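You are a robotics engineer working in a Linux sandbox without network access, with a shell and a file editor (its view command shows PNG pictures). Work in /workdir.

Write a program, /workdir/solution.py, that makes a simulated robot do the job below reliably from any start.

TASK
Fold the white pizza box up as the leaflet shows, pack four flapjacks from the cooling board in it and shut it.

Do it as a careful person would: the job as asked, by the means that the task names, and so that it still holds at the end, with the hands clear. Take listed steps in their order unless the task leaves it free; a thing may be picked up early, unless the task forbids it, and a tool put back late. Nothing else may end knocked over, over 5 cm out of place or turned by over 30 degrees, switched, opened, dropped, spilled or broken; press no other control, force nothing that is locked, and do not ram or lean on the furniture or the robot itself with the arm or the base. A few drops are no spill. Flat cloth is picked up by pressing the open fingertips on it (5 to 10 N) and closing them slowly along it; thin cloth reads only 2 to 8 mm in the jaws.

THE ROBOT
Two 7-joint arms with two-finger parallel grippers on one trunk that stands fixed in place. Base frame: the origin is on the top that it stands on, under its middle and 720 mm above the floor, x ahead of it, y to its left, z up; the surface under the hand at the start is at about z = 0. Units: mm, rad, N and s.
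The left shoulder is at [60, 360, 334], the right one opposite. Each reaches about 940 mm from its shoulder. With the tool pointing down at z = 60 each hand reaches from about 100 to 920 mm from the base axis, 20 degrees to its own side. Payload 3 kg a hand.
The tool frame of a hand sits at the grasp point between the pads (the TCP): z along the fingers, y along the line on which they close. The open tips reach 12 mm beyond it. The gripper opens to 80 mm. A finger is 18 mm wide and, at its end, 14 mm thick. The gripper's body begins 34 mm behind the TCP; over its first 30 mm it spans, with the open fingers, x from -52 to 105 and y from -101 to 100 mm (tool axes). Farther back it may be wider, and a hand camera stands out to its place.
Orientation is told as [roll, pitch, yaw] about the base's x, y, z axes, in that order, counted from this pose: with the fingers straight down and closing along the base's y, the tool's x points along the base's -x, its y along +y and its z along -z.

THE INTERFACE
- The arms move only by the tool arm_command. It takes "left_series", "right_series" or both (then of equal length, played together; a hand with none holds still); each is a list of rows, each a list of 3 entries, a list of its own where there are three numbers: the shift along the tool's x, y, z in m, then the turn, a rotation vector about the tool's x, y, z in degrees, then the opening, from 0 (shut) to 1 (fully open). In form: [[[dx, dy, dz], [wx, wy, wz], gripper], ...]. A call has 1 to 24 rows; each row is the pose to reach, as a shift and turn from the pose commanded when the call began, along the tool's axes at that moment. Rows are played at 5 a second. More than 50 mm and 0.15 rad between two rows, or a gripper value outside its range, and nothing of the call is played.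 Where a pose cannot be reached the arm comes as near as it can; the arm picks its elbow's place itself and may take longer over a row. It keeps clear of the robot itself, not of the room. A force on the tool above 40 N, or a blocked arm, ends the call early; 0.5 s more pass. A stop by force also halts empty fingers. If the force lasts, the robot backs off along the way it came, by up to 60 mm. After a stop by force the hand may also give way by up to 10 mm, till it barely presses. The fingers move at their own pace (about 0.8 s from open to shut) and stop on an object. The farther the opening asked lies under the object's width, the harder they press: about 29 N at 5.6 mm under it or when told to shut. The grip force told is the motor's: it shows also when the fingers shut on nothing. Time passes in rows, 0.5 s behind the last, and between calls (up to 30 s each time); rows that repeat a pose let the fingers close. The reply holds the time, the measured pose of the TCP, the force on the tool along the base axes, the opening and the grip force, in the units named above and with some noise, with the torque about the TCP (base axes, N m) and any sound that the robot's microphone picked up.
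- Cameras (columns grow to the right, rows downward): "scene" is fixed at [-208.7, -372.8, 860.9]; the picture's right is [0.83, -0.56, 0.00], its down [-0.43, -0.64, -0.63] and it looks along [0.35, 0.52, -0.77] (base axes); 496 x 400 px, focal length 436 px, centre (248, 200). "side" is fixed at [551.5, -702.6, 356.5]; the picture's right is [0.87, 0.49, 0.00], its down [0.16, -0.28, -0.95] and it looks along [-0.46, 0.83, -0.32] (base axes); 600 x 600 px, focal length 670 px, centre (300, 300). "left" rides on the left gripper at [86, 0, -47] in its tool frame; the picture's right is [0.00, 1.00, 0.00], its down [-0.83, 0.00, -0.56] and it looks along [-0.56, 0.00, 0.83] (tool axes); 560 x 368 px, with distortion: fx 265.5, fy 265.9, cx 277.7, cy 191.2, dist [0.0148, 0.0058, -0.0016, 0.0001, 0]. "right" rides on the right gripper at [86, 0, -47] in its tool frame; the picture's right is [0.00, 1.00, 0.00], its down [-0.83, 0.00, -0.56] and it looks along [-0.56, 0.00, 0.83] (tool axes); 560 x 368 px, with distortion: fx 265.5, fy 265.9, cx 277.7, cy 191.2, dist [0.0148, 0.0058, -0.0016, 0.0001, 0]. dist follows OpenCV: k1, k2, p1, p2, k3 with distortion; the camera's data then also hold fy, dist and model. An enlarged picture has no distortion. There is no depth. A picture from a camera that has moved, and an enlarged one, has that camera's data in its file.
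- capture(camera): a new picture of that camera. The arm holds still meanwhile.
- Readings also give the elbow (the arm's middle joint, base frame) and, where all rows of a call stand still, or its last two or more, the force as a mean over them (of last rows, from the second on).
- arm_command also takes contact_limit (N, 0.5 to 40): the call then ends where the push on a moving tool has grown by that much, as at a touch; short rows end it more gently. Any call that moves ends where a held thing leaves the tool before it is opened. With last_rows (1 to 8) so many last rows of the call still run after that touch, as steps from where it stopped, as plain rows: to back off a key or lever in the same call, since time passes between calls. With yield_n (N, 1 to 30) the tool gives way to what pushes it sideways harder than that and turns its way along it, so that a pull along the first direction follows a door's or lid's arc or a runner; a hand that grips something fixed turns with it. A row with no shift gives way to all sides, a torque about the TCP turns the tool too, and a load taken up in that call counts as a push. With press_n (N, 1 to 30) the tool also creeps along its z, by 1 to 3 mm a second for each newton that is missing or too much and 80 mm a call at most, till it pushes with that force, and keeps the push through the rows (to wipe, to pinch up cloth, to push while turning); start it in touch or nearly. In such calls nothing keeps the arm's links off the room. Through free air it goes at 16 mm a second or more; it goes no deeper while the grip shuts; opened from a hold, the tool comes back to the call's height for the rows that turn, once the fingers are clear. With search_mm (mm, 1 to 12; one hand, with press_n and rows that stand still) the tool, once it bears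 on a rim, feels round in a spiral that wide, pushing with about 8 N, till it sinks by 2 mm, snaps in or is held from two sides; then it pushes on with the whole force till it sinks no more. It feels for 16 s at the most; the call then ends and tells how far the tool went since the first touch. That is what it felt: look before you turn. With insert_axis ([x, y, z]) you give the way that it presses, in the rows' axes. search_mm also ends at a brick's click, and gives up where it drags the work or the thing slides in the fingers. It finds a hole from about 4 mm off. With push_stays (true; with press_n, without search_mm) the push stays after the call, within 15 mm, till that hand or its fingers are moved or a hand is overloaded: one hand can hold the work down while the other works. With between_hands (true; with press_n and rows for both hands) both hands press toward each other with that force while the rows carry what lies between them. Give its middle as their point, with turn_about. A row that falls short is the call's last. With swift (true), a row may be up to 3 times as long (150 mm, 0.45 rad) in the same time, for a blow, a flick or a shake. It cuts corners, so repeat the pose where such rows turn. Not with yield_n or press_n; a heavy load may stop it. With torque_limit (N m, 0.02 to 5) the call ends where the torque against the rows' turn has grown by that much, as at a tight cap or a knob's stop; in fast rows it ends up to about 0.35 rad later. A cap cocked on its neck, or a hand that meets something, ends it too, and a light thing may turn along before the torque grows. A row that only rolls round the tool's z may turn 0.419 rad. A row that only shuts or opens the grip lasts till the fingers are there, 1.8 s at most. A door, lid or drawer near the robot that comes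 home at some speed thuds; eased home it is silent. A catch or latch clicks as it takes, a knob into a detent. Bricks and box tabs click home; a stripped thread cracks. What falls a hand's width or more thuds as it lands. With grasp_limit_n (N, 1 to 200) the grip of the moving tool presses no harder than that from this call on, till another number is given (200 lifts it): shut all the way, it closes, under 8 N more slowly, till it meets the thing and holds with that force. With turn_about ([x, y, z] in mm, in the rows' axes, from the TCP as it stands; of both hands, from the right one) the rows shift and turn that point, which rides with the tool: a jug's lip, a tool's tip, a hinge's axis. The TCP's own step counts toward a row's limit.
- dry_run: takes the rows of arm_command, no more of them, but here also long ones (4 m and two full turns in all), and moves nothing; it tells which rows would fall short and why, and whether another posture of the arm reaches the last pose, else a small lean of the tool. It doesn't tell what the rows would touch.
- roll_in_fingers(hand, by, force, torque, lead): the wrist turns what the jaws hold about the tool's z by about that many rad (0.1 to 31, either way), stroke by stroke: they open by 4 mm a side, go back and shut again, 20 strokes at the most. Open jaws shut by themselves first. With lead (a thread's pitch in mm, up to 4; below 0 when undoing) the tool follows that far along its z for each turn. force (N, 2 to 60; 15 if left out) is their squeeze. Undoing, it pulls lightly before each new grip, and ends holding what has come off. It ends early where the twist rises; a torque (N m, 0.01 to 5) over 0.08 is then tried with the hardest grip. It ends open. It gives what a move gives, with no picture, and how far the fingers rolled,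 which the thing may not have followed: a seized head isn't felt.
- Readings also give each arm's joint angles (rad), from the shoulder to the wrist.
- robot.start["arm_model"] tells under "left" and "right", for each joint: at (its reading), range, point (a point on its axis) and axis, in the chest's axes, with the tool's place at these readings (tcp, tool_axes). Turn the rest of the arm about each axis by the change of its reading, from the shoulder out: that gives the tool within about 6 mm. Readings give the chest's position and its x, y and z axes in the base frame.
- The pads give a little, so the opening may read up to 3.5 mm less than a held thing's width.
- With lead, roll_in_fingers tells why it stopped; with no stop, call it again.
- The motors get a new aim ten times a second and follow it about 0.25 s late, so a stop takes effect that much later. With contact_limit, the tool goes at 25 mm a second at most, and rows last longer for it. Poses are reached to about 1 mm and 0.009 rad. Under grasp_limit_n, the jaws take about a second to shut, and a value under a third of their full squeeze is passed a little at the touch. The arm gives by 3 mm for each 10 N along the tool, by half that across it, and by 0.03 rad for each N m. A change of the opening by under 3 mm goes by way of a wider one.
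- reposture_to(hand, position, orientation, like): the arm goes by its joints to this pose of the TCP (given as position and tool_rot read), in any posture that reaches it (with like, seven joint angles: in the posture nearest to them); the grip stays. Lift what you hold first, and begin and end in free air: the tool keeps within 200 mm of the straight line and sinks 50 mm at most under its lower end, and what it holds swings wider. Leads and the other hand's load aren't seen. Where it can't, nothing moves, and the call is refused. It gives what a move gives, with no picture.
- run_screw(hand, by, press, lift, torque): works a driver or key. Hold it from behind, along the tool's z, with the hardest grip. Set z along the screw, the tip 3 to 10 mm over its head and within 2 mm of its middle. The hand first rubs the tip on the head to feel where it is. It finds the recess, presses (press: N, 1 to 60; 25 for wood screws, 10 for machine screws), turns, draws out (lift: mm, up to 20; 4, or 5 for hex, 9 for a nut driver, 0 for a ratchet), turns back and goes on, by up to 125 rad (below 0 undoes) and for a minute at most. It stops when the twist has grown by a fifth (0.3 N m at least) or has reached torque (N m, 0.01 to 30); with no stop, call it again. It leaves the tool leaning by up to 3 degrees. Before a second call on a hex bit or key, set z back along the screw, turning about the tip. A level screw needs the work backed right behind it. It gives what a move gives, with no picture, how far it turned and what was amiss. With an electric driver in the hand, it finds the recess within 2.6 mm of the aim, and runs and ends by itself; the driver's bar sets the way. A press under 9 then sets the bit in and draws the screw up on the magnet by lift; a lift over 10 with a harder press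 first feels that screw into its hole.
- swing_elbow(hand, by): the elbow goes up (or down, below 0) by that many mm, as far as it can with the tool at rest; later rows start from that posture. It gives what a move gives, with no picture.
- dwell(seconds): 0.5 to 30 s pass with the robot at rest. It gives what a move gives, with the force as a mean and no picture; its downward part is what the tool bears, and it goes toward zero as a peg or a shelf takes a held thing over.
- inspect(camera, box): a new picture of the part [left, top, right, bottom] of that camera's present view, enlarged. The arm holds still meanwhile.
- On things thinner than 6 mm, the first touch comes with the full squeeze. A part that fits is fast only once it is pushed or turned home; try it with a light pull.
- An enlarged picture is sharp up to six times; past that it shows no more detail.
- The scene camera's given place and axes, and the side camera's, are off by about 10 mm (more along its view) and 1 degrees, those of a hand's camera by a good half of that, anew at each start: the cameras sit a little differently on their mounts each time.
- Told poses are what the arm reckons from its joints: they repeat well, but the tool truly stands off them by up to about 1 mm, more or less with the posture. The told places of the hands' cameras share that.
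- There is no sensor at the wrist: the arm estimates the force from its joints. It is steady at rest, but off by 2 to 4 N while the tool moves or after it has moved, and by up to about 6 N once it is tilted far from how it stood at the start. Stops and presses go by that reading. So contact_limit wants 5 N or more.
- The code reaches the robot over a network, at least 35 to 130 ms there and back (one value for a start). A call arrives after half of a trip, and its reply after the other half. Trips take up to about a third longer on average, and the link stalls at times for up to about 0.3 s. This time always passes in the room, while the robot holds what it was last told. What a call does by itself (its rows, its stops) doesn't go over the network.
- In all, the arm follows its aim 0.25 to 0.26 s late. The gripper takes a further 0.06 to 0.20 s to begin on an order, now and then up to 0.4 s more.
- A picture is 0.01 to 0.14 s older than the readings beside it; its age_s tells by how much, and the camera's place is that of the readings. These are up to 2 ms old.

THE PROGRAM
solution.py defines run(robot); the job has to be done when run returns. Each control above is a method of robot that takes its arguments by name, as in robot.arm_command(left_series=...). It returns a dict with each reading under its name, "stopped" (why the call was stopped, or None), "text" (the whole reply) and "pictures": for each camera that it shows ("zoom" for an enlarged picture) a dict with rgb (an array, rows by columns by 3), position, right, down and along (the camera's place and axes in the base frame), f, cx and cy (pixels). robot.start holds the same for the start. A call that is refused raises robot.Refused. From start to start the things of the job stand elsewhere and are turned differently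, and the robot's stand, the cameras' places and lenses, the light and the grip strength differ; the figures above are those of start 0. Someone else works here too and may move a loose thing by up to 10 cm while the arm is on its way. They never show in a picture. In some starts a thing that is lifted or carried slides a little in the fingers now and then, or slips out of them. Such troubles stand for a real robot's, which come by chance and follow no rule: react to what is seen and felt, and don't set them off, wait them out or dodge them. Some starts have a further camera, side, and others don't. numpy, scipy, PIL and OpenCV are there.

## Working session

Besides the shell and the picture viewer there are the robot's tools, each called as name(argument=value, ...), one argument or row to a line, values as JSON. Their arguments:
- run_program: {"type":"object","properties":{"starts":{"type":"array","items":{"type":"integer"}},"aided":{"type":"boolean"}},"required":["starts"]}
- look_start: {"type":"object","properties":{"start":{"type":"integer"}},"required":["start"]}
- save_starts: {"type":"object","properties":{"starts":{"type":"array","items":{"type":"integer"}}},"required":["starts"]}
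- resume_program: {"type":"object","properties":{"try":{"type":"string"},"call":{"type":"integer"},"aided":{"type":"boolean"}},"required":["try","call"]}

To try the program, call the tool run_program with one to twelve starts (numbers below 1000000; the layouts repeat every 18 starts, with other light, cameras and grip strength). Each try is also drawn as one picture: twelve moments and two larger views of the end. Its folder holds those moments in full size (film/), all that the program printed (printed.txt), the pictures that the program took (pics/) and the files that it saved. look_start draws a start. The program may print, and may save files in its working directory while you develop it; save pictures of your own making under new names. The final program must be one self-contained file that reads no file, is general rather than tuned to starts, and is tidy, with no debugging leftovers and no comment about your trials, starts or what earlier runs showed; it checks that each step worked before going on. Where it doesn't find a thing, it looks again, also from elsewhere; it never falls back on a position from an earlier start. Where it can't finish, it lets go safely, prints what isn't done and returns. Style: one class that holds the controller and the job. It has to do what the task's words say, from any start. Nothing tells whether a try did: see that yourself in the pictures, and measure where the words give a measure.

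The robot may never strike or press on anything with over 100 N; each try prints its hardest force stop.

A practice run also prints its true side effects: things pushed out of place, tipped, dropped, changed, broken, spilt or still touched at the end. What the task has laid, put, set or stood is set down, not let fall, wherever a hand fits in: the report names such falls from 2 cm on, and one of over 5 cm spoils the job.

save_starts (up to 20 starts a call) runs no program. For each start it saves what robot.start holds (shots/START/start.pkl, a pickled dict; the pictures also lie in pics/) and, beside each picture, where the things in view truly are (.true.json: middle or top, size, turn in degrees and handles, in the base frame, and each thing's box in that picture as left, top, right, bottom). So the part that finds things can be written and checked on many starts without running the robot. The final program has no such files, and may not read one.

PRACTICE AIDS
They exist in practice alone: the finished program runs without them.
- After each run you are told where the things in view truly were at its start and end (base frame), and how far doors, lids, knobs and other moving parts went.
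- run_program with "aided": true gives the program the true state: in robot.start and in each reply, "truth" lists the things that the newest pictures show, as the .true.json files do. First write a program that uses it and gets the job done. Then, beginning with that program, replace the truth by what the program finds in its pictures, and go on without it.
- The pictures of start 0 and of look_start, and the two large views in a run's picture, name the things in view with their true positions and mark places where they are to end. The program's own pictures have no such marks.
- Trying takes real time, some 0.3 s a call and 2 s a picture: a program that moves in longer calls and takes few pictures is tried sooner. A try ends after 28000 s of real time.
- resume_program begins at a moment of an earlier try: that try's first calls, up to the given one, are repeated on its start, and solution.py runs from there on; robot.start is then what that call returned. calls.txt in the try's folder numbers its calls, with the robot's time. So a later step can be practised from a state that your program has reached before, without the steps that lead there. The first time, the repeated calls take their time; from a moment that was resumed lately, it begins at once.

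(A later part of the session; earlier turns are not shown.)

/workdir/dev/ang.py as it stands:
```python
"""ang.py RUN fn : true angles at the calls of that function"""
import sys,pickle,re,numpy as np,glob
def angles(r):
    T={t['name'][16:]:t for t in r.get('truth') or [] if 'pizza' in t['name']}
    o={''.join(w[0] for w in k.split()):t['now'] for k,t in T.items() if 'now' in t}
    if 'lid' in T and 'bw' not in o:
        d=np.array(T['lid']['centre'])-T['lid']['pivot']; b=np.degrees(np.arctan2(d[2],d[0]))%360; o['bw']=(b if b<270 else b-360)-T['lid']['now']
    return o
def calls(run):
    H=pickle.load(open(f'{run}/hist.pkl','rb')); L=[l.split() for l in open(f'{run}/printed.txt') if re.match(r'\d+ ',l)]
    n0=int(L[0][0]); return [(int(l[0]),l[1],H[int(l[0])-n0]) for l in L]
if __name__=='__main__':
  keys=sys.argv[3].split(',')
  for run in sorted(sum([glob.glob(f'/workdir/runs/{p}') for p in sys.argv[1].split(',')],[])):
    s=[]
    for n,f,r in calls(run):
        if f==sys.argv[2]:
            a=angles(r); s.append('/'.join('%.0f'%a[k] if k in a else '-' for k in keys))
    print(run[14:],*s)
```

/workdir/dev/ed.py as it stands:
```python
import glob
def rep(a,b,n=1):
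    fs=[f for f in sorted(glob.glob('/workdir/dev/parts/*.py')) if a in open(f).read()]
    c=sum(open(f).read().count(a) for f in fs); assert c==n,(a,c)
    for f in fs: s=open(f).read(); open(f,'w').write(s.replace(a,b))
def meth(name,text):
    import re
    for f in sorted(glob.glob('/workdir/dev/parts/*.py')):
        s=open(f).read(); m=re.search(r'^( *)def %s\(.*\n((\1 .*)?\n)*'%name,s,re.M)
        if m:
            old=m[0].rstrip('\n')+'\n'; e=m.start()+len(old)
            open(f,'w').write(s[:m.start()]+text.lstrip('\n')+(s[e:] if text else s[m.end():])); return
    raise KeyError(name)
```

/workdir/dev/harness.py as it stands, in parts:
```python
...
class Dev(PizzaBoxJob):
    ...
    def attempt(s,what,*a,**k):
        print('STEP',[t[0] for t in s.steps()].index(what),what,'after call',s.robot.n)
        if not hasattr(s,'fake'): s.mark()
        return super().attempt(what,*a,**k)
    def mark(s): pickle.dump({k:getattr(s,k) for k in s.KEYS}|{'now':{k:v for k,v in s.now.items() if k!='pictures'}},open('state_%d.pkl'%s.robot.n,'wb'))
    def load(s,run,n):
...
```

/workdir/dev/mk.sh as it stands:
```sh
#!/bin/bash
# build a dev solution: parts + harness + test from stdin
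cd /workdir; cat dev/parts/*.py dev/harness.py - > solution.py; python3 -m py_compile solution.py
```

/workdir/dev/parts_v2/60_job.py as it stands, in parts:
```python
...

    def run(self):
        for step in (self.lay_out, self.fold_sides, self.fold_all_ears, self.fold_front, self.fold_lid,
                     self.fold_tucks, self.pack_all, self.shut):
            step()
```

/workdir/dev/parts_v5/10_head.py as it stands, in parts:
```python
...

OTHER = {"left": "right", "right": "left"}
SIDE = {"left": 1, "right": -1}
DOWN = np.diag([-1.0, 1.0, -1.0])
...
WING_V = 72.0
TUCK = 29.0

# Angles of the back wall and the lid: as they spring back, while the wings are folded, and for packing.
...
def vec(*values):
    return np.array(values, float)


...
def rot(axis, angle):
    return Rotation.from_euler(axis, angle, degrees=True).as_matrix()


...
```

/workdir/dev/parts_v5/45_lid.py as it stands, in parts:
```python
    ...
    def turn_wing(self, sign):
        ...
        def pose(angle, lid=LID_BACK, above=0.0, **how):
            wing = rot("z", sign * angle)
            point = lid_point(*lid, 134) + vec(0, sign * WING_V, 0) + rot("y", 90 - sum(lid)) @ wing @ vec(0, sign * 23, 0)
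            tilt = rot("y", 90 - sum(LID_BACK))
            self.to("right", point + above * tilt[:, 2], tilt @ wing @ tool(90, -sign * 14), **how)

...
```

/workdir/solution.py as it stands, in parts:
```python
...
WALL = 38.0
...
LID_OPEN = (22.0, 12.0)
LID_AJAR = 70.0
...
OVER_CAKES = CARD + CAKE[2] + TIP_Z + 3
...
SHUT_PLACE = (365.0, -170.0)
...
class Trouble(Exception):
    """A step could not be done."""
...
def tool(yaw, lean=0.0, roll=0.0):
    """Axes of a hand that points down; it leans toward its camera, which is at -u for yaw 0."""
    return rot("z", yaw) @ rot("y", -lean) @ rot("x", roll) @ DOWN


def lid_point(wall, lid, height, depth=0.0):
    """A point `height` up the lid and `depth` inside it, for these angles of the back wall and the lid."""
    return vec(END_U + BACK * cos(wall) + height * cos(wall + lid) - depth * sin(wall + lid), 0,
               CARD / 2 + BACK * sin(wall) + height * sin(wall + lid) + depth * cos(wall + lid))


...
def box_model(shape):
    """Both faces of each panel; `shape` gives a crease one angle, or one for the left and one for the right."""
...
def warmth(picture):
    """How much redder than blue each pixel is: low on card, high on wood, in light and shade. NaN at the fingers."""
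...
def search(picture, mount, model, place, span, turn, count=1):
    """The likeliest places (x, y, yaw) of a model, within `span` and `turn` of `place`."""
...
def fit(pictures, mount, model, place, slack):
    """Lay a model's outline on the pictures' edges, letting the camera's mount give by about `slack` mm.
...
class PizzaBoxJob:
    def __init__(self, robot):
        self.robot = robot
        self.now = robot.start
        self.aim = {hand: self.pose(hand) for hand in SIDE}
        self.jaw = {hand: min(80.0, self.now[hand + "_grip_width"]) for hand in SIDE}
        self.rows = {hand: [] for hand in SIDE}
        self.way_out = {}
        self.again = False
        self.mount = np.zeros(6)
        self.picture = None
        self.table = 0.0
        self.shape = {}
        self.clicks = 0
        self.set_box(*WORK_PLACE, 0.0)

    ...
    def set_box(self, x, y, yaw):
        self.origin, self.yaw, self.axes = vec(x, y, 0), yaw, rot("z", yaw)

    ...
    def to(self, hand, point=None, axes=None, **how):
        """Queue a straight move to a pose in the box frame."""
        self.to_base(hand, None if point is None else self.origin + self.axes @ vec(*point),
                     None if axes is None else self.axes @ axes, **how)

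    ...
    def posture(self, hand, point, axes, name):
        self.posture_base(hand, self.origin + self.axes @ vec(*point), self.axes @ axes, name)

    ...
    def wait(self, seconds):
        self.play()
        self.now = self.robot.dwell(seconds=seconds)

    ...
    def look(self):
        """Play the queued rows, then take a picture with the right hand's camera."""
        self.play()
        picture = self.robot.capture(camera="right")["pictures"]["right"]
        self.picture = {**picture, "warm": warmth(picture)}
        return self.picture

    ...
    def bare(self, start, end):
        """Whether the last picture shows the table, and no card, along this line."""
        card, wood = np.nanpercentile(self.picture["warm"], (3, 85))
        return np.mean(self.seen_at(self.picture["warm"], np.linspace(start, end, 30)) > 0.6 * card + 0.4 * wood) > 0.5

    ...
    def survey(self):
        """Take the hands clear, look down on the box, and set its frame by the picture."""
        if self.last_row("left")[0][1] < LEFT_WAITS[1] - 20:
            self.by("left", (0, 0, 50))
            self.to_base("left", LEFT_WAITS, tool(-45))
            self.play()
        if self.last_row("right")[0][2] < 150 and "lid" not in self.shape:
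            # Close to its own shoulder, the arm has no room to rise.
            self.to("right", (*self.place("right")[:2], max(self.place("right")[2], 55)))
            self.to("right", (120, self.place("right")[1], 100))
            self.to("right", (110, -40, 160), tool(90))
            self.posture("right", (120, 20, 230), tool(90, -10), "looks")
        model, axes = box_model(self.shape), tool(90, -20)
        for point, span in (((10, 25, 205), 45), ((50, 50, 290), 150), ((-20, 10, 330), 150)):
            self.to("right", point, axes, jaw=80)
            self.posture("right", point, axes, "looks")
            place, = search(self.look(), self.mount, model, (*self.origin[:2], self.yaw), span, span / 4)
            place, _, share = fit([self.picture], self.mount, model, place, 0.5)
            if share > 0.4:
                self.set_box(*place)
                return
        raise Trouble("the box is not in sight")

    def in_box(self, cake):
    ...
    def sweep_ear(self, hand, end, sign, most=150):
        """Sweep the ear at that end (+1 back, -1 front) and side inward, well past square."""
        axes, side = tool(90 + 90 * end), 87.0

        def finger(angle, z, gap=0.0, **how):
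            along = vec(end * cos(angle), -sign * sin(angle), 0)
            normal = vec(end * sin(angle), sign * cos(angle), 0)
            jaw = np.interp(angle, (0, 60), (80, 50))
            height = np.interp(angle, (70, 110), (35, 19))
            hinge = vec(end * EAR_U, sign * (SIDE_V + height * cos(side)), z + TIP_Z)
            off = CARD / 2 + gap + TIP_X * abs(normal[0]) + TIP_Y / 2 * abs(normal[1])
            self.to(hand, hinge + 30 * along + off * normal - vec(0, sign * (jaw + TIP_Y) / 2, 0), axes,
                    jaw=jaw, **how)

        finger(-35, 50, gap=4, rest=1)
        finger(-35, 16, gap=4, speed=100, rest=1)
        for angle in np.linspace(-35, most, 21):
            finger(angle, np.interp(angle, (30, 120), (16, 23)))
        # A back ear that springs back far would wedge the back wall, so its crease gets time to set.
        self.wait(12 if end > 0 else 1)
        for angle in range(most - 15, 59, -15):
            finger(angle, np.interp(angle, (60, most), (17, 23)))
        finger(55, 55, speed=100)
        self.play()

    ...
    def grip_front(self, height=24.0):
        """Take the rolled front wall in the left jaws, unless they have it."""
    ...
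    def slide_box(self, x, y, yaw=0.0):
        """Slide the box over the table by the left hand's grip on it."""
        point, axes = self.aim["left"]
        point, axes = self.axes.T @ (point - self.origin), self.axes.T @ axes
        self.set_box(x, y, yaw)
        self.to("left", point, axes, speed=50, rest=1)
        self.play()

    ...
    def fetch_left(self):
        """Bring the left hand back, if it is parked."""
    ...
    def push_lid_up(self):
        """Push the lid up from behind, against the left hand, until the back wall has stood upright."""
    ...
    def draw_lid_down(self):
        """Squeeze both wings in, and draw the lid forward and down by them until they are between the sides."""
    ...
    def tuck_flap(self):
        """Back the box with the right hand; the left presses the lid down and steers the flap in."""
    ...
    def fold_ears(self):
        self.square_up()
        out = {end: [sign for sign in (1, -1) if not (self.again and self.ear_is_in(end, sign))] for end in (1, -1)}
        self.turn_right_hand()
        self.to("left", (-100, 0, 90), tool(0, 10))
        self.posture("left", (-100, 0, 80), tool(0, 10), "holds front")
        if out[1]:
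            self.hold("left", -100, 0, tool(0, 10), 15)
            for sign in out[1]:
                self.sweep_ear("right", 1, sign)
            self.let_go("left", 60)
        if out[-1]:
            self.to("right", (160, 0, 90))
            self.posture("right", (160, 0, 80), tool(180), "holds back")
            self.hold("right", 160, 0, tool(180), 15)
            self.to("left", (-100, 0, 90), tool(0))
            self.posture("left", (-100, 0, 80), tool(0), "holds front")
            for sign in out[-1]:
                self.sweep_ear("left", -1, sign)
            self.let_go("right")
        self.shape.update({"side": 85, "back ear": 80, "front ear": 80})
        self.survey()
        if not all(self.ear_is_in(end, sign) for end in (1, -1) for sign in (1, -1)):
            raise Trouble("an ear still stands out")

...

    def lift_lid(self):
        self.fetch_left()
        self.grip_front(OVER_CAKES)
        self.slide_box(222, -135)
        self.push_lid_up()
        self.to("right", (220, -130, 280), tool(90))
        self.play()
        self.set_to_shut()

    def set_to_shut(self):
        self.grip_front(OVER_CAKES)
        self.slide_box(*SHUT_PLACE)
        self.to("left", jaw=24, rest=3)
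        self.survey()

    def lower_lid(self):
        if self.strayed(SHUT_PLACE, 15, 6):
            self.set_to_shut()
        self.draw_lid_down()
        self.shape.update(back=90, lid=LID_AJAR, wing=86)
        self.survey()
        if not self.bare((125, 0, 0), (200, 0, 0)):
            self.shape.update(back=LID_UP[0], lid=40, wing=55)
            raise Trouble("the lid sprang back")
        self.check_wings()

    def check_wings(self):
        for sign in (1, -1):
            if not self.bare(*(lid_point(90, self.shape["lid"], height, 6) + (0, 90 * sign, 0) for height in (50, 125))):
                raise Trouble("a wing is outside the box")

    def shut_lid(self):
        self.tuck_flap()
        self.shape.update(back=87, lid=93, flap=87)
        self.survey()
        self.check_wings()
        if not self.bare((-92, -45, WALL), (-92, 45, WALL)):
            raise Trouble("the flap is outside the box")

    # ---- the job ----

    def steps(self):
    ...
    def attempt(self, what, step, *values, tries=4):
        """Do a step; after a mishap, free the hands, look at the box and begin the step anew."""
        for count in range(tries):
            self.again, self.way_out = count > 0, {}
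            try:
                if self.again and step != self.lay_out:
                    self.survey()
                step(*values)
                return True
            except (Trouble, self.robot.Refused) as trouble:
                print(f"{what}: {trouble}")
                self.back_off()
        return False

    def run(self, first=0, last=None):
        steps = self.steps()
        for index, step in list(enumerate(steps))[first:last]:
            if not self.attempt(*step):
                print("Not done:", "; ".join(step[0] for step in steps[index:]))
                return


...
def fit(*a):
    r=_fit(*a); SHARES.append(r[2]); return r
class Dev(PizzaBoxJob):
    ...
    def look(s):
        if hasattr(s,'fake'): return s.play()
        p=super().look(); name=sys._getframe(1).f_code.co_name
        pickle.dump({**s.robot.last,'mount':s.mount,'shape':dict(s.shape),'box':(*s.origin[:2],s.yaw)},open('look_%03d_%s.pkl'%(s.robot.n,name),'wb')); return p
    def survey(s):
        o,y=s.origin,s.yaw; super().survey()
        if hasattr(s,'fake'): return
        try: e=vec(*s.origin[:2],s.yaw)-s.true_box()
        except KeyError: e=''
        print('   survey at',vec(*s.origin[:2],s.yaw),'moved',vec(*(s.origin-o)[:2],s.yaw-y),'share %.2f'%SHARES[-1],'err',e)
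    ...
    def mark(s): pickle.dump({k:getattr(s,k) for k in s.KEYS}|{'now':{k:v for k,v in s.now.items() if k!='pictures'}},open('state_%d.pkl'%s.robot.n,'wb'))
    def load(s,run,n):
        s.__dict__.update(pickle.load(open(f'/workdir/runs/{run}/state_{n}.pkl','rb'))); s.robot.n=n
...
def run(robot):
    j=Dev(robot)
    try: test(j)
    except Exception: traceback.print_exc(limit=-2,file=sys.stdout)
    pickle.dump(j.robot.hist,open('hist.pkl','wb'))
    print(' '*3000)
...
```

```bash
cd /workdir/dev; cat > /tmp/e.py <<'E'
from ed import *
rep('self.wait(12 if end > 0 else 1)','self.wait(7 if end > 0 else 1)')
rep('"back ear": 80,','"back ear": 87,')
rep('''        self.shape = {}
''','''        self.shape = {}
        self.doubts = []
''')
rep('''        model, axes = box_model(self.shape), tool(90, -20)
        for point, span in (((10, 25, 205), 45), ((50, 50, 290), 150), ((-20, 10, 330), 150)):
            self.to("right", point, axes, jaw=80)
            self.posture("right", point, axes, "looks")
            place, = search(self.look(), self.mount, model, (*self.origin[:2], self.yaw), span, span / 4)
            place, _, share = fit([self.picture], self.mount, model, place, 0.5)
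            if share > 0.4:
                self.set_box(*place)
                return
        raise Trouble("the box is not in sight")
''','''        shapes = [self.shape] + [{**self.shape, **doubt} for doubt in self.doubts]
        for point, span in (((10, 25, 205), 45), ((50, 50, 290), 150), ((-20, 10, 330), 150)):
            self.to("right", point, tool(90, -20), jaw=80)
            self.posture("right", point, tool(90, -20), "looks")
            self.look()
            share, place, shape = max((self.match(shape, span) for shape in shapes), key=lambda found: found[0])
            if share > 0.4:
                self.shape = shape
                self.set_box(*place)
                return
        raise Trouble("the box is not in sight")

    def match(self, shape, span):
        """How well, and where, a box folded to this shape fits the last picture."""
        model = box_model(shape)
        place, = search(self.picture, self.mount, model, (*self.origin[:2], self.yaw), span, span / 4)
        place, _, share = fit([self.picture], self.mount, model, place, 0.5)
        return share, place, shape
''')
rep('''"""Take the hands clear, look down on the box, and set its frame by the picture."""''','''"""Take the hands clear, look down on the box, and settle its frame and any doubts about its shape."""''')
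meth('lift_lid','''    def lift_lid(self):
        self.fetch_left()
        self.grip_front(OVER_CAKES)
        self.slide_box(222, -135)
        self.push_lid_up()
        self.to("right", (220, -130, 280), tool(90), jaw=80)
        self.look()
        if not self.bare(*(lid_point(*LID_OPEN, 140) + (0, v, 0) for v in (-60, 30))):
            raise Trouble("the lid still leans far back")
        self.slide_box(*SHUT_PLACE)
        self.to("left", jaw=24, rest=3)
        self.survey()
''')
rep('''    def set_to_shut(self):
        self.grip_front(OVER_CAKES)
        self.slide_box(*SHUT_PLACE)
        self.to("left", jaw=24, rest=3)
        self.survey()

''','')
meth('lower_lid','''    def lower_lid(self):
        if self.shape["back"] < 80:
            if self.again:
                self.lift_lid()
            self.doubts = [{"back": 90, "lid": lid, "wing": 86} for lid in (LID_AJAR - 12, LID_AJAR)]
            self.draw_lid_down()
            self.survey()
        if self.shape["back"] < 80:
            raise Trouble("the lid sprang back")
        self.check_wings()
''')
meth('shut_lid','''    def shut_lid(self):
        self.doubts = [{"lid": LID_AJAR, "flap": 61}, {"lid": 90, "flap": 89}]
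        self.tuck_flap()
        self.survey()
        self.check_wings()
        if self.shape["lid"] < 90:
            raise Trouble("the lid doesn't stay down")
        if not self.bare((-92, -45, WALL), (-92, 45, WALL)):
            raise Trouble("the flap is outside the box")
''')
rep('''        for count in range(tries):
''','''        self.doubts = []
        for count in range(tries):
''')
E
PYTHONPATH=. python3 /tmp/e.py; ./mk.sh <<'E'
def test(j):
    j.run(); j.mark()
E
cat > /tmp/q.py <<'E'
import sys,glob,pickle; sys.path[:0]=['/workdir','/workdir/dev']
import solution as S, numpy as np
from ang import angles
from multiprocessing import Pool
def one(f):
    d=pickle.load(open(f,'rb')); j=S.PizzaBoxJob.__new__(S.PizzaBoxJob); p=d['pictures']['right']; j.picture={**p,'warm':S.warmth(p)}; j.mount=d['mount']; j.set_box(*d['box'])
    a=angles(d); o=[]
    for s in (dict(back=45,lid=11,wing=55,flap=61),dict(back=90,lid=58,wing=86,flap=61),dict(back=90,lid=70,wing=86,flap=61),dict(back=90,lid=90,wing=86,flap=89)):
        sh,pl,_=j.match({**d['shape'],**s},45); t=[t for t in d['truth'] if t['name']=='white pizza box']
        o.append('%.2f(%.0f)'%(sh,np.linalg.norm(pl[:2]-t[0]['centre'][:2]) if t else -1))
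    return f[14:].replace('_survey.pkl','')+' bw %.0f l %.0f '%(a.get('bw',-1),a.get('l',-1))+' '.join(o)
F=[]
for r in ['092_start21','092_start32','092_start41','092_start38','087_start19','087_start20']: F+=sorted(glob.glob(f'/workdir/runs/{r}/look_*survey.pkl'))[-3:]
F+=['/workdir/runs/092_start31/look_306_survey.pkl']+sorted(glob.glob('/workdir/runs/087_start25/look_3*survey.pkl'))[:2]
with Pool(4) as P: print('\n'.join(P.map(one,F)))
E
python3 /tmp/q.py
```

```text
092_start21/look_287 bw 46 l 11 0.93(1) 0.04(9) 0.03(19) 0.50(1)
092_start21/look_306 bw 91 l 70 0.45(16) 0.77(1) 0.91(1) 0.50(0)
092_start21/look_322 bw 90 l 91 0.89(1) 0.70(2) 0.75(2) 0.96(2)
092_start32/look_286 bw 45 l 10 0.93(1) 0.03(12) 0.05(18) 0.50(1)
092_start32/look_305 bw 91 l 67 0.50(22) 0.83(1) 0.89(2) 0.33(3)
092_start32/look_321 bw 90 l 91 0.91(2) 0.67(1) 0.79(1) 0.96(1)
092_start41/look_285 bw 43 l 16 0.92(1) 0.05(22) 0.01(15) 0.49(1)
092_start41/look_304 bw 84 l 74 0.43(12) 0.85(5) 0.90(3) 0.24(4)
092_start41/look_320 bw 90 l 91 0.91(1) 0.69(1) 0.72(2) 0.96(1)
092_start38/look_279 bw 45 l 11 0.93(1) 0.02(9) 0.02(9) 0.51(1)
092_start38/look_298 bw 91 l 67 0.43(20) 0.82(1) 0.90(2) 0.25(5)
092_start38/look_314 bw 89 l 91 0.91(2) 0.63(1) 0.69(1) 0.96(1)
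087_start19/look_329 bw 39 l 21 0.93(0) 0.03(32) 0.03(11) 0.50(0)
087_start19/look_348 bw 84 l 70 0.31(24) 0.79(5) 0.67(3) 0.20(6)
087_start19/look_364 bw 88 l 93 0.91(1) 0.66(2) 0.68(2) 0.68(1)
087_start20/look_301 bw 87 l 72 0.48(16) 0.77(2) 0.90(1) 0.33(3)
087_start20/look_318 bw 86 l 84 0.67(1) 0.68(4) 0.84(4) 0.64(2)
087_start20/look_334 bw 87 l 95 0.91(1) 0.68(3) 0.71(3) 0.60(1)
092_start31/look_306 bw 78 l 67 0.26(17) 0.88(8) 0.30(8) 0.18(8)
087_start25/look_316 bw 44 l 21 0.83(1) 0.02(12) 0.03(22) 0.48(1)
087_start25/look_337 bw 47 l 27 0.27(77) 0.02(13) 0.55(7) 0.27(75)
```

```bash
cd /workdir/dev; cat > /tmp/e.py <<'E'
from ed import *
meth('lower_lid','''    def lower_lid(self):
        behind = (125, 0, 0), (200, 0, 0)
        if not self.bare(*behind):
            if self.again:
                self.lift_lid()
            self.doubts = [{"back": 90, "lid": lid, "wing": 86} for lid in (LID_AJAR - 12, LID_AJAR)]
            self.draw_lid_down()
            self.survey()
            if not self.bare(*behind):
                raise Trouble("the lid sprang back")
        self.check_wings(LID_AJAR)
''')
meth('check_wings','''    def check_wings(self, lid):
        for sign in (1, -1):
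            if not self.bare(*(lid_point(90, lid, height, 6) + (0, 90 * sign, 0) for height in (50, 125))):
                raise Trouble("a wing is outside the box")
''')
meth('shut_lid','''    def shut_lid(self):
        self.doubts = [{"back": back, "lid": 180 - back, "wing": 86, "flap": 88} for back in (87, 90)]
        self.tuck_flap()
        self.survey()
        if self.shape["lid"] < 90:
            raise Trouble("the lid doesn't stay down")
        if not self.bare((-92, -45, WALL), (-92, 45, WALL)):
            raise Trouble("the flap is outside the box")
        self.check_wings(90)
''')
E
PYTHONPATH=. python3 /tmp/e.py; ./mk.sh <<'E'
def test(j):
    j.run(); j.mark()
E
sed -i 's/dict(back=45,lid=11,wing=55,flap=61),dict(back=90,lid=58,wing=86,flap=61),/dict(back=87,lid=93,wing=86,flap=88),/; s/\[-3:\]/[-1:]/; s/^F+=\[.*//' /tmp/q.py; sed -i "s/'087_start20'\]/'087_start20','085_start18','085_start22','087_start27','087_start30','087_start34','092_start39']/" /tmp/q.py; python3 /tmp/q.py; ls ../runs | head -5; ls ../runs/001*/pics | head
```

```text
092_start21/look_322 bw 90 l 91 0.96(1) 0.75(2) 0.96(2)
092_start32/look_321 bw 90 l 91 0.96(2) 0.79(1) 0.96(1)
092_start41/look_320 bw 90 l 91 0.87(2) 0.72(2) 0.96(1)
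092_start38/look_314 bw 89 l 91 0.96(2) 0.69(1) 0.96(1)
087_start19/look_364 bw 88 l 93 0.96(1) 0.68(2) 0.68(1)
087_start20/look_334 bw 87 l 95 0.95(1) 0.71(3) 0.60(1)
085_start18/look_319 bw 87 l 94 0.96(1) 0.72(3) 0.84(2)
085_start22/look_317 bw 87 l 94 0.95(2) 0.76(2) 0.58(3)
087_start27/look_332 bw 89 l 92 0.96(1) 0.69(1) 0.93(1)
087_start30/look_350 bw 89 l 92 0.96(2) 0.72(1) 0.96(1)
087_start34/look_334 bw 89 l 92 0.96(2) 0.72(2) 0.95(3)
092_start39/look_335 bw 90 l 91 0.90(1) 0.75(1) 0.96(1)
002_start4
003_start4
004_start0
005_start0
006_start0ls: cannot access '../runs/001*/pics': No such file or directory
```

```bash
cd /workdir/dev; cat > /tmp/e.py <<'E'
from ed import *
rep('''    def run(self, first=0, last=None):
        steps = self.steps()
        for index, step in list(enumerate(steps))[first:last]:
''','''    def run(self):
        steps = self.steps()
        for index, step in enumerate(steps):
''')
E
PYTHONPATH=. python3 /tmp/e.py
python3 - <<'E'
p='/workdir/dev/harness.py'; s=open(p).read()
if 'def run(s,first' not in s:
    s=s.replace("    def mark(s):","""    def run(s,first=0,last=None):
        for step in s.steps()[first:last]:
            if not s.attempt(*step): return print('Not done:',step[0])
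    def mark(s):""")
    open(p,'w').write(s)
E
cat > final.sh <<'E'
#!/bin/bash
cd /workdir; python3 - <<'F'
import glob
out=''
for f in sorted(glob.glob('dev/parts/*.py')):
    t=open(f).read().strip('\n')
    out+=('' if not out else '\n\n' if t.startswith('    ') or t.startswith('#') else '\n\n\n')+t
open('solution.py','w').write(out+'\n\n\ndef run(robot):\n    PizzaBoxJob(robot).run()\n')
F
python3 -m py_compile solution.py; awk 'length>120{print "long",NR}' solution.py; wc -l solution.py
E
chmod +x final.sh; ./final.sh; python3 -m pyflakes ../solution.py 2>&1 | head; python3 - <<'E'
import re,ast
s=open('/workdir/solution.py').read(); t=ast.parse(s)
names=[n.name for n in ast.walk(t) if isinstance(n,ast.FunctionDef)]+re.findall(r'\b[A-Z_]{3,}\b',s)
print('unused',[n for n in set(names) if len(re.findall(r'\b'+n+r'\b',s))<2])
print([k for k in re.findall(r'"(?:left|right) ([a-z ]+)": \(',s) if f'"{k}")' not in s])
E
ls ../start0 ../start0/pics /workdir; ls ../runs/002_start4/pics
```

```text
long 869
1403 solution.py
python3.13: No module named pyflakes
unused ['TM_CCOEFF_NORMED', 'OTHER', 'TM_CCORR', 'MORPH_BLACKHAT', '__init__', 'TUCK', 'MORPH_ELLIPSE']
[]
../start0:
pics

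../start0/pics:
000_left.json
000_left.png
000_right.json
000_right.png
000_scene.json
000_scene.png
000_side.json
000_side.png

/workdir:
__pycache__
dev
pics
runs
shots
solution.py
start0
tools_truth.py
000_left.json
000_left.png
000_right.json
000_right.png
000_scene.json
000_scene.png
000_side.json
000_side.png
001_zoom.json
001_zoom.png
002_zoom.json
002_zoom.png
003_zoom.json
003_zoom.png
004_zoom.json
004_zoom.png
005_zoom.json
005_zoom.png
007_right.json
007_right.png
009_right.json
009_right.png
012_right.json
012_right.png
```

```bash
cd /workdir/dev; sed -n 869p ../solution.py; python3 - <<'E'
from PIL import Image
import glob
F=sorted(glob.glob('/workdir/runs/002_start4/pics/00[1-5]_zoom.png'))
I=[Image.open(f).convert('RGB') for f in F]; print([i.size for i in I])
I=[i.resize((int(i.width*520/i.height),520)) for i in I[:2]]
W=Image.new('RGB',(sum(i.width for i in I),520)); x=0
for i in I: W.paste(i,(x,0)); x+=i.width
W.save('/tmp/a.png')
E
```

```text
            point = lid_point(*lid, 134) + vec(0, sign * WING_V, 0) + rot("y", 90 - sum(lid)) @ wing @ vec(0, sign * 23, 0)
[(600, 600), (600, 600), (600, 600), (600, 600), (600, 600)]
```

View /tmp/a.png

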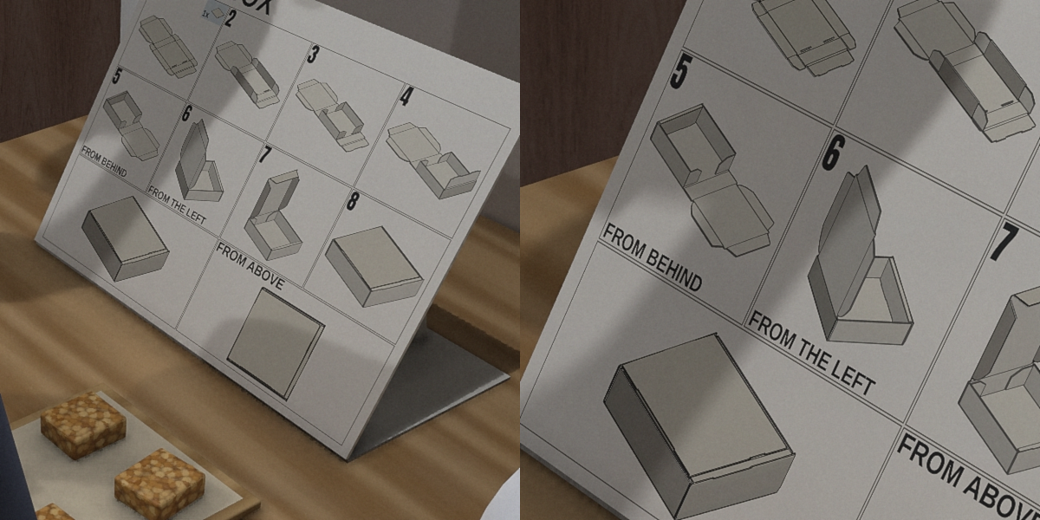

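```bash
cd /workdir/dev; cat > /tmp/e.py <<'E'
from ed import *
rep('OTHER = {"left": "right", "right": "left"}\n','')
rep('TUCK = 29.0\n','')
rep('''            wing = rot("z", sign * angle)
            point = lid_point(*lid, 134) + vec(0, sign * WING_V, 0) + rot("y", 90 - sum(lid)) @ wing @ vec(0, sign * 23, 0)
''','''            wing, hinge = rot("z", sign * angle), lid_point(*lid, 134) + vec(0, sign * WING_V, 0)
            point = hinge + rot("y", 90 - sum(lid)) @ wing @ vec(0, sign * 23, 0)
''')
E
PYTHONPATH=. python3 /tmp/e.py; ./final.sh; ./mk.sh <<'E'
def test(j):
    j.run(); j.mark()
E
rm -rf parts_v5; cp -r parts parts_v5
```

```text
1401 solution.py
```

run_program(
  starts=[42,43,44,45,46,47,48,49,50,51,52,53],
  aided=true,
)

```text
start 42: the program ran to its end; ended at 753 s after 366 calls; force stops 0; side effects: none; picture: runs/094_start42/film.png
truly, at the start (base frame, mm): white pizza box middle [168.0, -112.0, 2.0], turned -92.0 degrees; flapjack middle [98.0, 226.0, 19.0], turned -84.0 degrees; white pizza box inside top [170.0, -113.0, 3.0], turned -92.0 degrees; flapjack middle [202.0, 134.0, 19.0], turned -83.0 degrees; flapjack middle [202.0, 226.0, 19.0], turned -91.0 degrees; flapjack middle [98.0, 134.0, 19.0], turned -87.0 degrees; leaflet middle [468.0, 291.0, 133.0], turned -98.0 degrees; light switch middle [739.0, 550.0, 430.0], turned to 8.0 degrees (shut -8.0, open 8.0); white pizza box left lid wing middle [370.0, -33.0, 2.0], turned to 0.0 degrees (shut 90.0, open 0.0); white pizza box lid flap middle [456.0, -122.0, 2.0], turned to 0.0 degrees (shut 90.0, open 0.0); white pizza box lid middle [365.0, -119.0, 2.0], turned to 0.0 degrees (shut 90.0, open 0.0); white pizza box left back ear middle [271.0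, -20.0, 2.0], turned to 0.0 degrees (shut 90.0, open 0.0)
truly, at the end (base frame, mm): white pizza box middle [350.0, -172.0, 2.0], turned -92.0 degrees; flapjack middle [311.0, -200.0, 14.0], turned -92.0 degrees; white pizza box inside top [351.0, -172.0, 3.0], turned -92.0 degrees; flapjack middle [314.0, -140.0, 14.0], turned 177.0 degrees; flapjack middle [385.0, -202.0, 14.0], turned -92.0 degrees; flapjack middle [387.0, -145.0, 14.0], turned -92.0 degrees; white pizza box lid middle [355.0, -172.0, 38.0], turned to 91.6 degrees (shut 90.0, open 0.0); white pizza box left lid wing middle [356.0, -99.0, 24.0], turned to 86.8 degrees (shut 90.0, open 0.0); white pizza box wall top middle [271.0, -169.0, 40.0], turned to 83.0 degrees (shut 90.0, open 0.0); white pizza box left side middle [353.0, -95.0, 21.0], turned to 88.9 degrees (shut 90.0, open 0.0); white pizza box left back ear middle [430.0, -120.0, 21.0], turned to 89.8 degrees (shut 90.0, open 0.0); white pizza box back wall middle [432.0, -175.0, 21.0], turned to 89.3 degrees (shut 90.0, open 0.0); white pizza box lid flap middle [279.0, -169.0, 22.0], turned to 88.4 degrees (shut 90.0, open 0.0); white pizza box inner wall middle [275.0, -169.0, 22.0], turned to 95.9 degrees (shut 90.0, open 0.0); white pizza box right lid wing middle [350.0, -245.0, 24.0], turned to 87.0 degrees (shut 90.0, open 0.0); white pizza box left front ear middle [273.0, -115.0, 21.0], turned to 89.5 degrees (shut 90.0, open 0.0)
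truly, parts that move: light switch turns from -8 (shut) to 8 (open) degrees: 8 at the start, 8 to 8 on the way, 8 at the end; white pizza box left lid wing turns from 90 (shut) to 0 (open) degrees: 0 at the start, 0 to 96.7 on the way, 86.8 at the end; white pizza box lid flap turns from 90 (shut) to 0 (open) degrees: 0 at the start, -1.7 to 106.1 on the way, 88.4 at the end; white pizza box lid turns from 90 (shut) to 0 (open) degrees: 0 at the start, -0.5 to 91.6 on the way, 91.6 at the end; white pizza box left back ear turns from 90 (shut) to 0 (open) degrees: 0 at the start, -28.3 to 155.1 on the way, 89.8 at the end; white pizza box back wall turns from 90 (shut) to 0 (open) degrees: -0 at the start, -0.6 to 90.6 on the way, 89.3 at the end; white pizza box right lid wing turns from 90 (shut) to 0 (open) degrees: 0 at the start, -0.3 to 95.7 on the way, 87 at the end; white pizza box right back ear turns from 90 (shut) to 0 (open) degrees: 0 at the start, -54 to 148.2 on the way, 89.4 at the end

start 43: the program ran to its end; ended at 768 s after 379 calls; force stops 2, the hardest at 40 N; side effects: none; picture: runs/094_start43/film.png
truly, at the start (base frame, mm): white pizza box middle [180.0, -126.0, 2.0], turned -82.0 degrees; flapjack middle [98.0, 226.0, 19.0], turned -84.0 degrees; white pizza box inside top [182.0, -126.0, 3.0], turned -82.0 degrees; flapjack middle [202.0, 226.0, 19.0], turned -91.0 degrees; flapjack middle [202.0, 134.0, 19.0], turned -83.0 degrees; flapjack middle [98.0, 134.0, 19.0], turned -87.0 degrees; leaflet middle [441.0, 305.0, 133.0], turned -93.0 degrees; white pizza box lid flap middle [465.0, -88.0, 2.0], turned to 0.0 degrees (shut 90.0, open 0.0); light switch middle [739.0, 550.0, 430.0], turned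 to 8.0 degrees (shut -8.0, open 8.0); white pizza box left lid wing middle [366.0, -14.0, 2.0], turned to 0.0 degrees (shut 90.0, open 0.0); white pizza box lid middle [375.0, -100.0, 2.0], turned to 0.0 degrees (shut 90.0, open 0.0); white pizza box right lid wing middle [389.0, -185.0, 2.0], turned to 0.0 degrees (shut 90.0, open 0.0)
truly, at the end (base frame, mm): white pizza box middle [351.0, -171.0, 2.0], turned -92.0 degrees; flapjack middle [312.0, -200.0, 14.0], turned -92.0 degrees; white pizza box inside top [353.0, -171.0, 3.0], turned -92.0 degrees; flapjack middle [313.0, -140.0, 14.0], turned -92.0 degrees; flapjack middle [385.0, -203.0, 14.0], turned -92.0 degrees; flapjack middle [387.0, -144.0, 14.0], turned -93.0 degrees; white pizza box lid middle [356.0, -172.0, 38.0], turned to 91.4 degrees (shut 90.0, open 0.0); white pizza box left lid wing middle [356.0, -99.0, 24.0], turned to 87.0 degrees (shut 90.0, open 0.0); white pizza box wall top middle [272.0, -169.0, 40.0], turned to 85.5 degrees (shut 90.0, open 0.0); white pizza box left side middle [354.0, -95.0, 21.0], turned to 89.6 degrees (shut 90.0, open 0.0); white pizza box left back ear middle [431.0, -119.0, 20.0], turned to 89.9 degrees (shut 90.0, open 0.0); white pizza box back wall middle [433.0, -174.0, 21.0], turned to 89.5 degrees (shut 90.0, open 0.0); white pizza box lid flap middle [280.0, -169.0, 22.0], turned to 88.6 degrees (shut 90.0, open 0.0); white pizza box inner wall middle [276.0, -169.0, 21.0], turned to 93.4 degrees (shut 90.0, open 0.0); white pizza box right lid wing middle [351.0, -244.0, 24.0], turned to 87.0 degrees (shut 90.0, open 0.0); white pizza box left front ear middle [274.0, -116.0, 21.0], turned to 89.5 degrees (shut 90.0, open 0.0)
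truly, parts that move: white pizza box lid flap turns from 90 (shut) to 0 (open) degrees: 0 at the start, -2.7 to 104.8 on the way, 88.6 at the end; light switch turns from -8 (shut) to 8 (open) degrees: 8 at the start, 8 to 8 on the way, 8 at the end; white pizza box left lid wing turns from 90 (shut) to 0 (open) degrees: 0 at the start, -0.5 to 96.8 on the way, 87 at the end; white pizza box lid turns from 90 (shut) to 0 (open) degrees: 0 at the start, -0.5 to 91.4 on the way, 91.4 at the end; white pizza box right lid wing turns from 90 (shut) to 0 (open) degrees: 0 at the start, -0.1 to 95.8 on the way, 87 at the end; white pizza box back wall turns from 90 (shut) to 0 (open) degrees: -0 at the start, -0.6 to 90.7 on the way, 89.5 at the end; white pizza box left back ear turns from 90 (shut) to 0 (open) degrees: 0 at the start, -43.4 to 152.9 on the way, 89.9 at the end; white pizza box right back ear turns from 90 (shut) to 0 (open) degrees: 0 at the start, -50.3 to 149.9 on the way, 89.5 at the end

start 44: the program ran to its end; ended at 699 s after 320 calls; force stops 0; side effects: none; picture: runs/094_start44/film.png
truly, at the start (base frame, mm): white pizza box middle [158.0, -114.0, 2.0], turned -93.0 degrees; flapjack middle [202.0, 226.0, 19.0], turned -91.0 degrees; white pizza box inside top [159.0, -114.0, 3.0], turned -93.0 degrees; flapjack middle [98.0, 226.0, 19.0], turned -84.0 degrees; flapjack middle [202.0, 134.0, 19.0], turned -83.0 degrees; flapjack middle [98.0, 134.0, 19.0], turned -87.0 degrees; leaflet middle [430.0, 280.0, 133.0], turned -90.0 degrees; white pizza box left lid wing middle [361.0, -38.0, 2.0], turned to 0.0 degrees (shut 90.0, open 0.0); white pizza box lid flap middle [445.0, -129.0, 2.0], turned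 to 0.0 degrees (shut 90.0, open 0.0); white pizza box lid middle [354.0, -124.0, 2.0], turned to 0.0 degrees (shut 90.0, open 0.0); white pizza box left back ear middle [262.0, -24.0, 2.0], turned to 0.0 degrees (shut 90.0, open 0.0); light switch middle [739.0, 550.0, 430.0], turned to 8.0 degrees (shut -8.0, open 8.0); white pizza box right lid wing middle [352.0, -210.0, 2.0], turned to 0.0 degrees (shut 90.0, open 0.0); white pizza box back wall middle [258.0, -119.0, 2.0], turned to -0.0 degrees (shut 90.0, open 0.0)
truly, at the end (base frame, mm): white pizza box middle [352.0, -172.0, 2.0], turned -92.0 degrees; flapjack middle [314.0, -200.0, 14.0], turned -92.0 degrees; white pizza box inside top [354.0, -172.0, 3.0], turned -92.0 degrees; flapjack middle [315.0, -141.0, 14.0], turned -93.0 degrees; flapjack middle [388.0, -205.0, 14.0], turned -92.0 degrees; flapjack middle [390.0, -144.0, 14.0], turned -92.0 degrees; white pizza box lid middle [357.0, -172.0, 38.0], turned to 91.1 degrees (shut 90.0, open 0.0); white pizza box left lid wing middle [357.0, -99.0, 24.0], turned to 86.9 degrees (shut 90.0, open 0.0); white pizza box wall top middle [274.0, -169.0, 40.0], turned to 88.1 degrees (shut 90.0, open 0.0); white pizza box left side middle [355.0, -95.0, 21.0], turned to 89.3 degrees (shut 90.0, open 0.0); white pizza box left back ear middle [433.0, -120.0, 21.0], turned to 89.5 degrees (shut 90.0, open 0.0); white pizza box back wall middle [434.0, -175.0, 21.0], turned to 90.0 degrees (shut 90.0, open 0.0); white pizza box lid flap middle [281.0, -169.0, 22.0], turned to 89.1 degrees (shut 90.0, open 0.0); white pizza box inner wall middle [277.0, -169.0, 21.0], turned to 90.8 degrees (shut 90.0, open 0.0); white pizza box right lid wing middle [352.0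, -245.0, 24.0], turned to 87.0 degrees (shut 90.0, open 0.0); white pizza box left front ear middle [276.0, -116.0, 21.0], turned to 89.5 degrees (shut 90.0, open 0.0)
truly, parts that move: white pizza box left lid wing turns from 90 (shut) to 0 (open) degrees: 0 at the start, -0.3 to 97 on the way, 86.9 at the end; white pizza box lid flap turns from 90 (shut) to 0 (open) degrees: 0 at the start, 0 to 105.5 on the way, 89.1 at the end; white pizza box lid turns from 90 (shut) to 0 (open) degrees: 0 at the start, -0.5 to 91.1 on the way, 91.1 at the end; white pizza box left back ear turns from 90 (shut) to 0 (open) degrees: 0 at the start, -38.2 to 152 on the way, 89.5 at the end; light switch turns from -8 (shut) to 8 (open) degrees: 8 at the start, 8 to 8 on the way, 8 at the end; white pizza box right lid wing turns from 90 (shut) to 0 (open) degrees: 0 at the start, 0 to 96.2 on the way, 87 at the end; white pizza box back wall turns from 90 (shut) to 0 (open) degrees: -0 at the start, -0.7 to 90.6 on the way, 90 at the end; white pizza box right back ear turns from 90 (shut) to 0 (open) degrees: 0 at the start, -51.1 to 147.8 on the way, 89.5 at the end

start 45: the program ran to its end; ended at 526 s after 261 calls; force stops 0; side effects: none; picture: runs/094_start45/film.png
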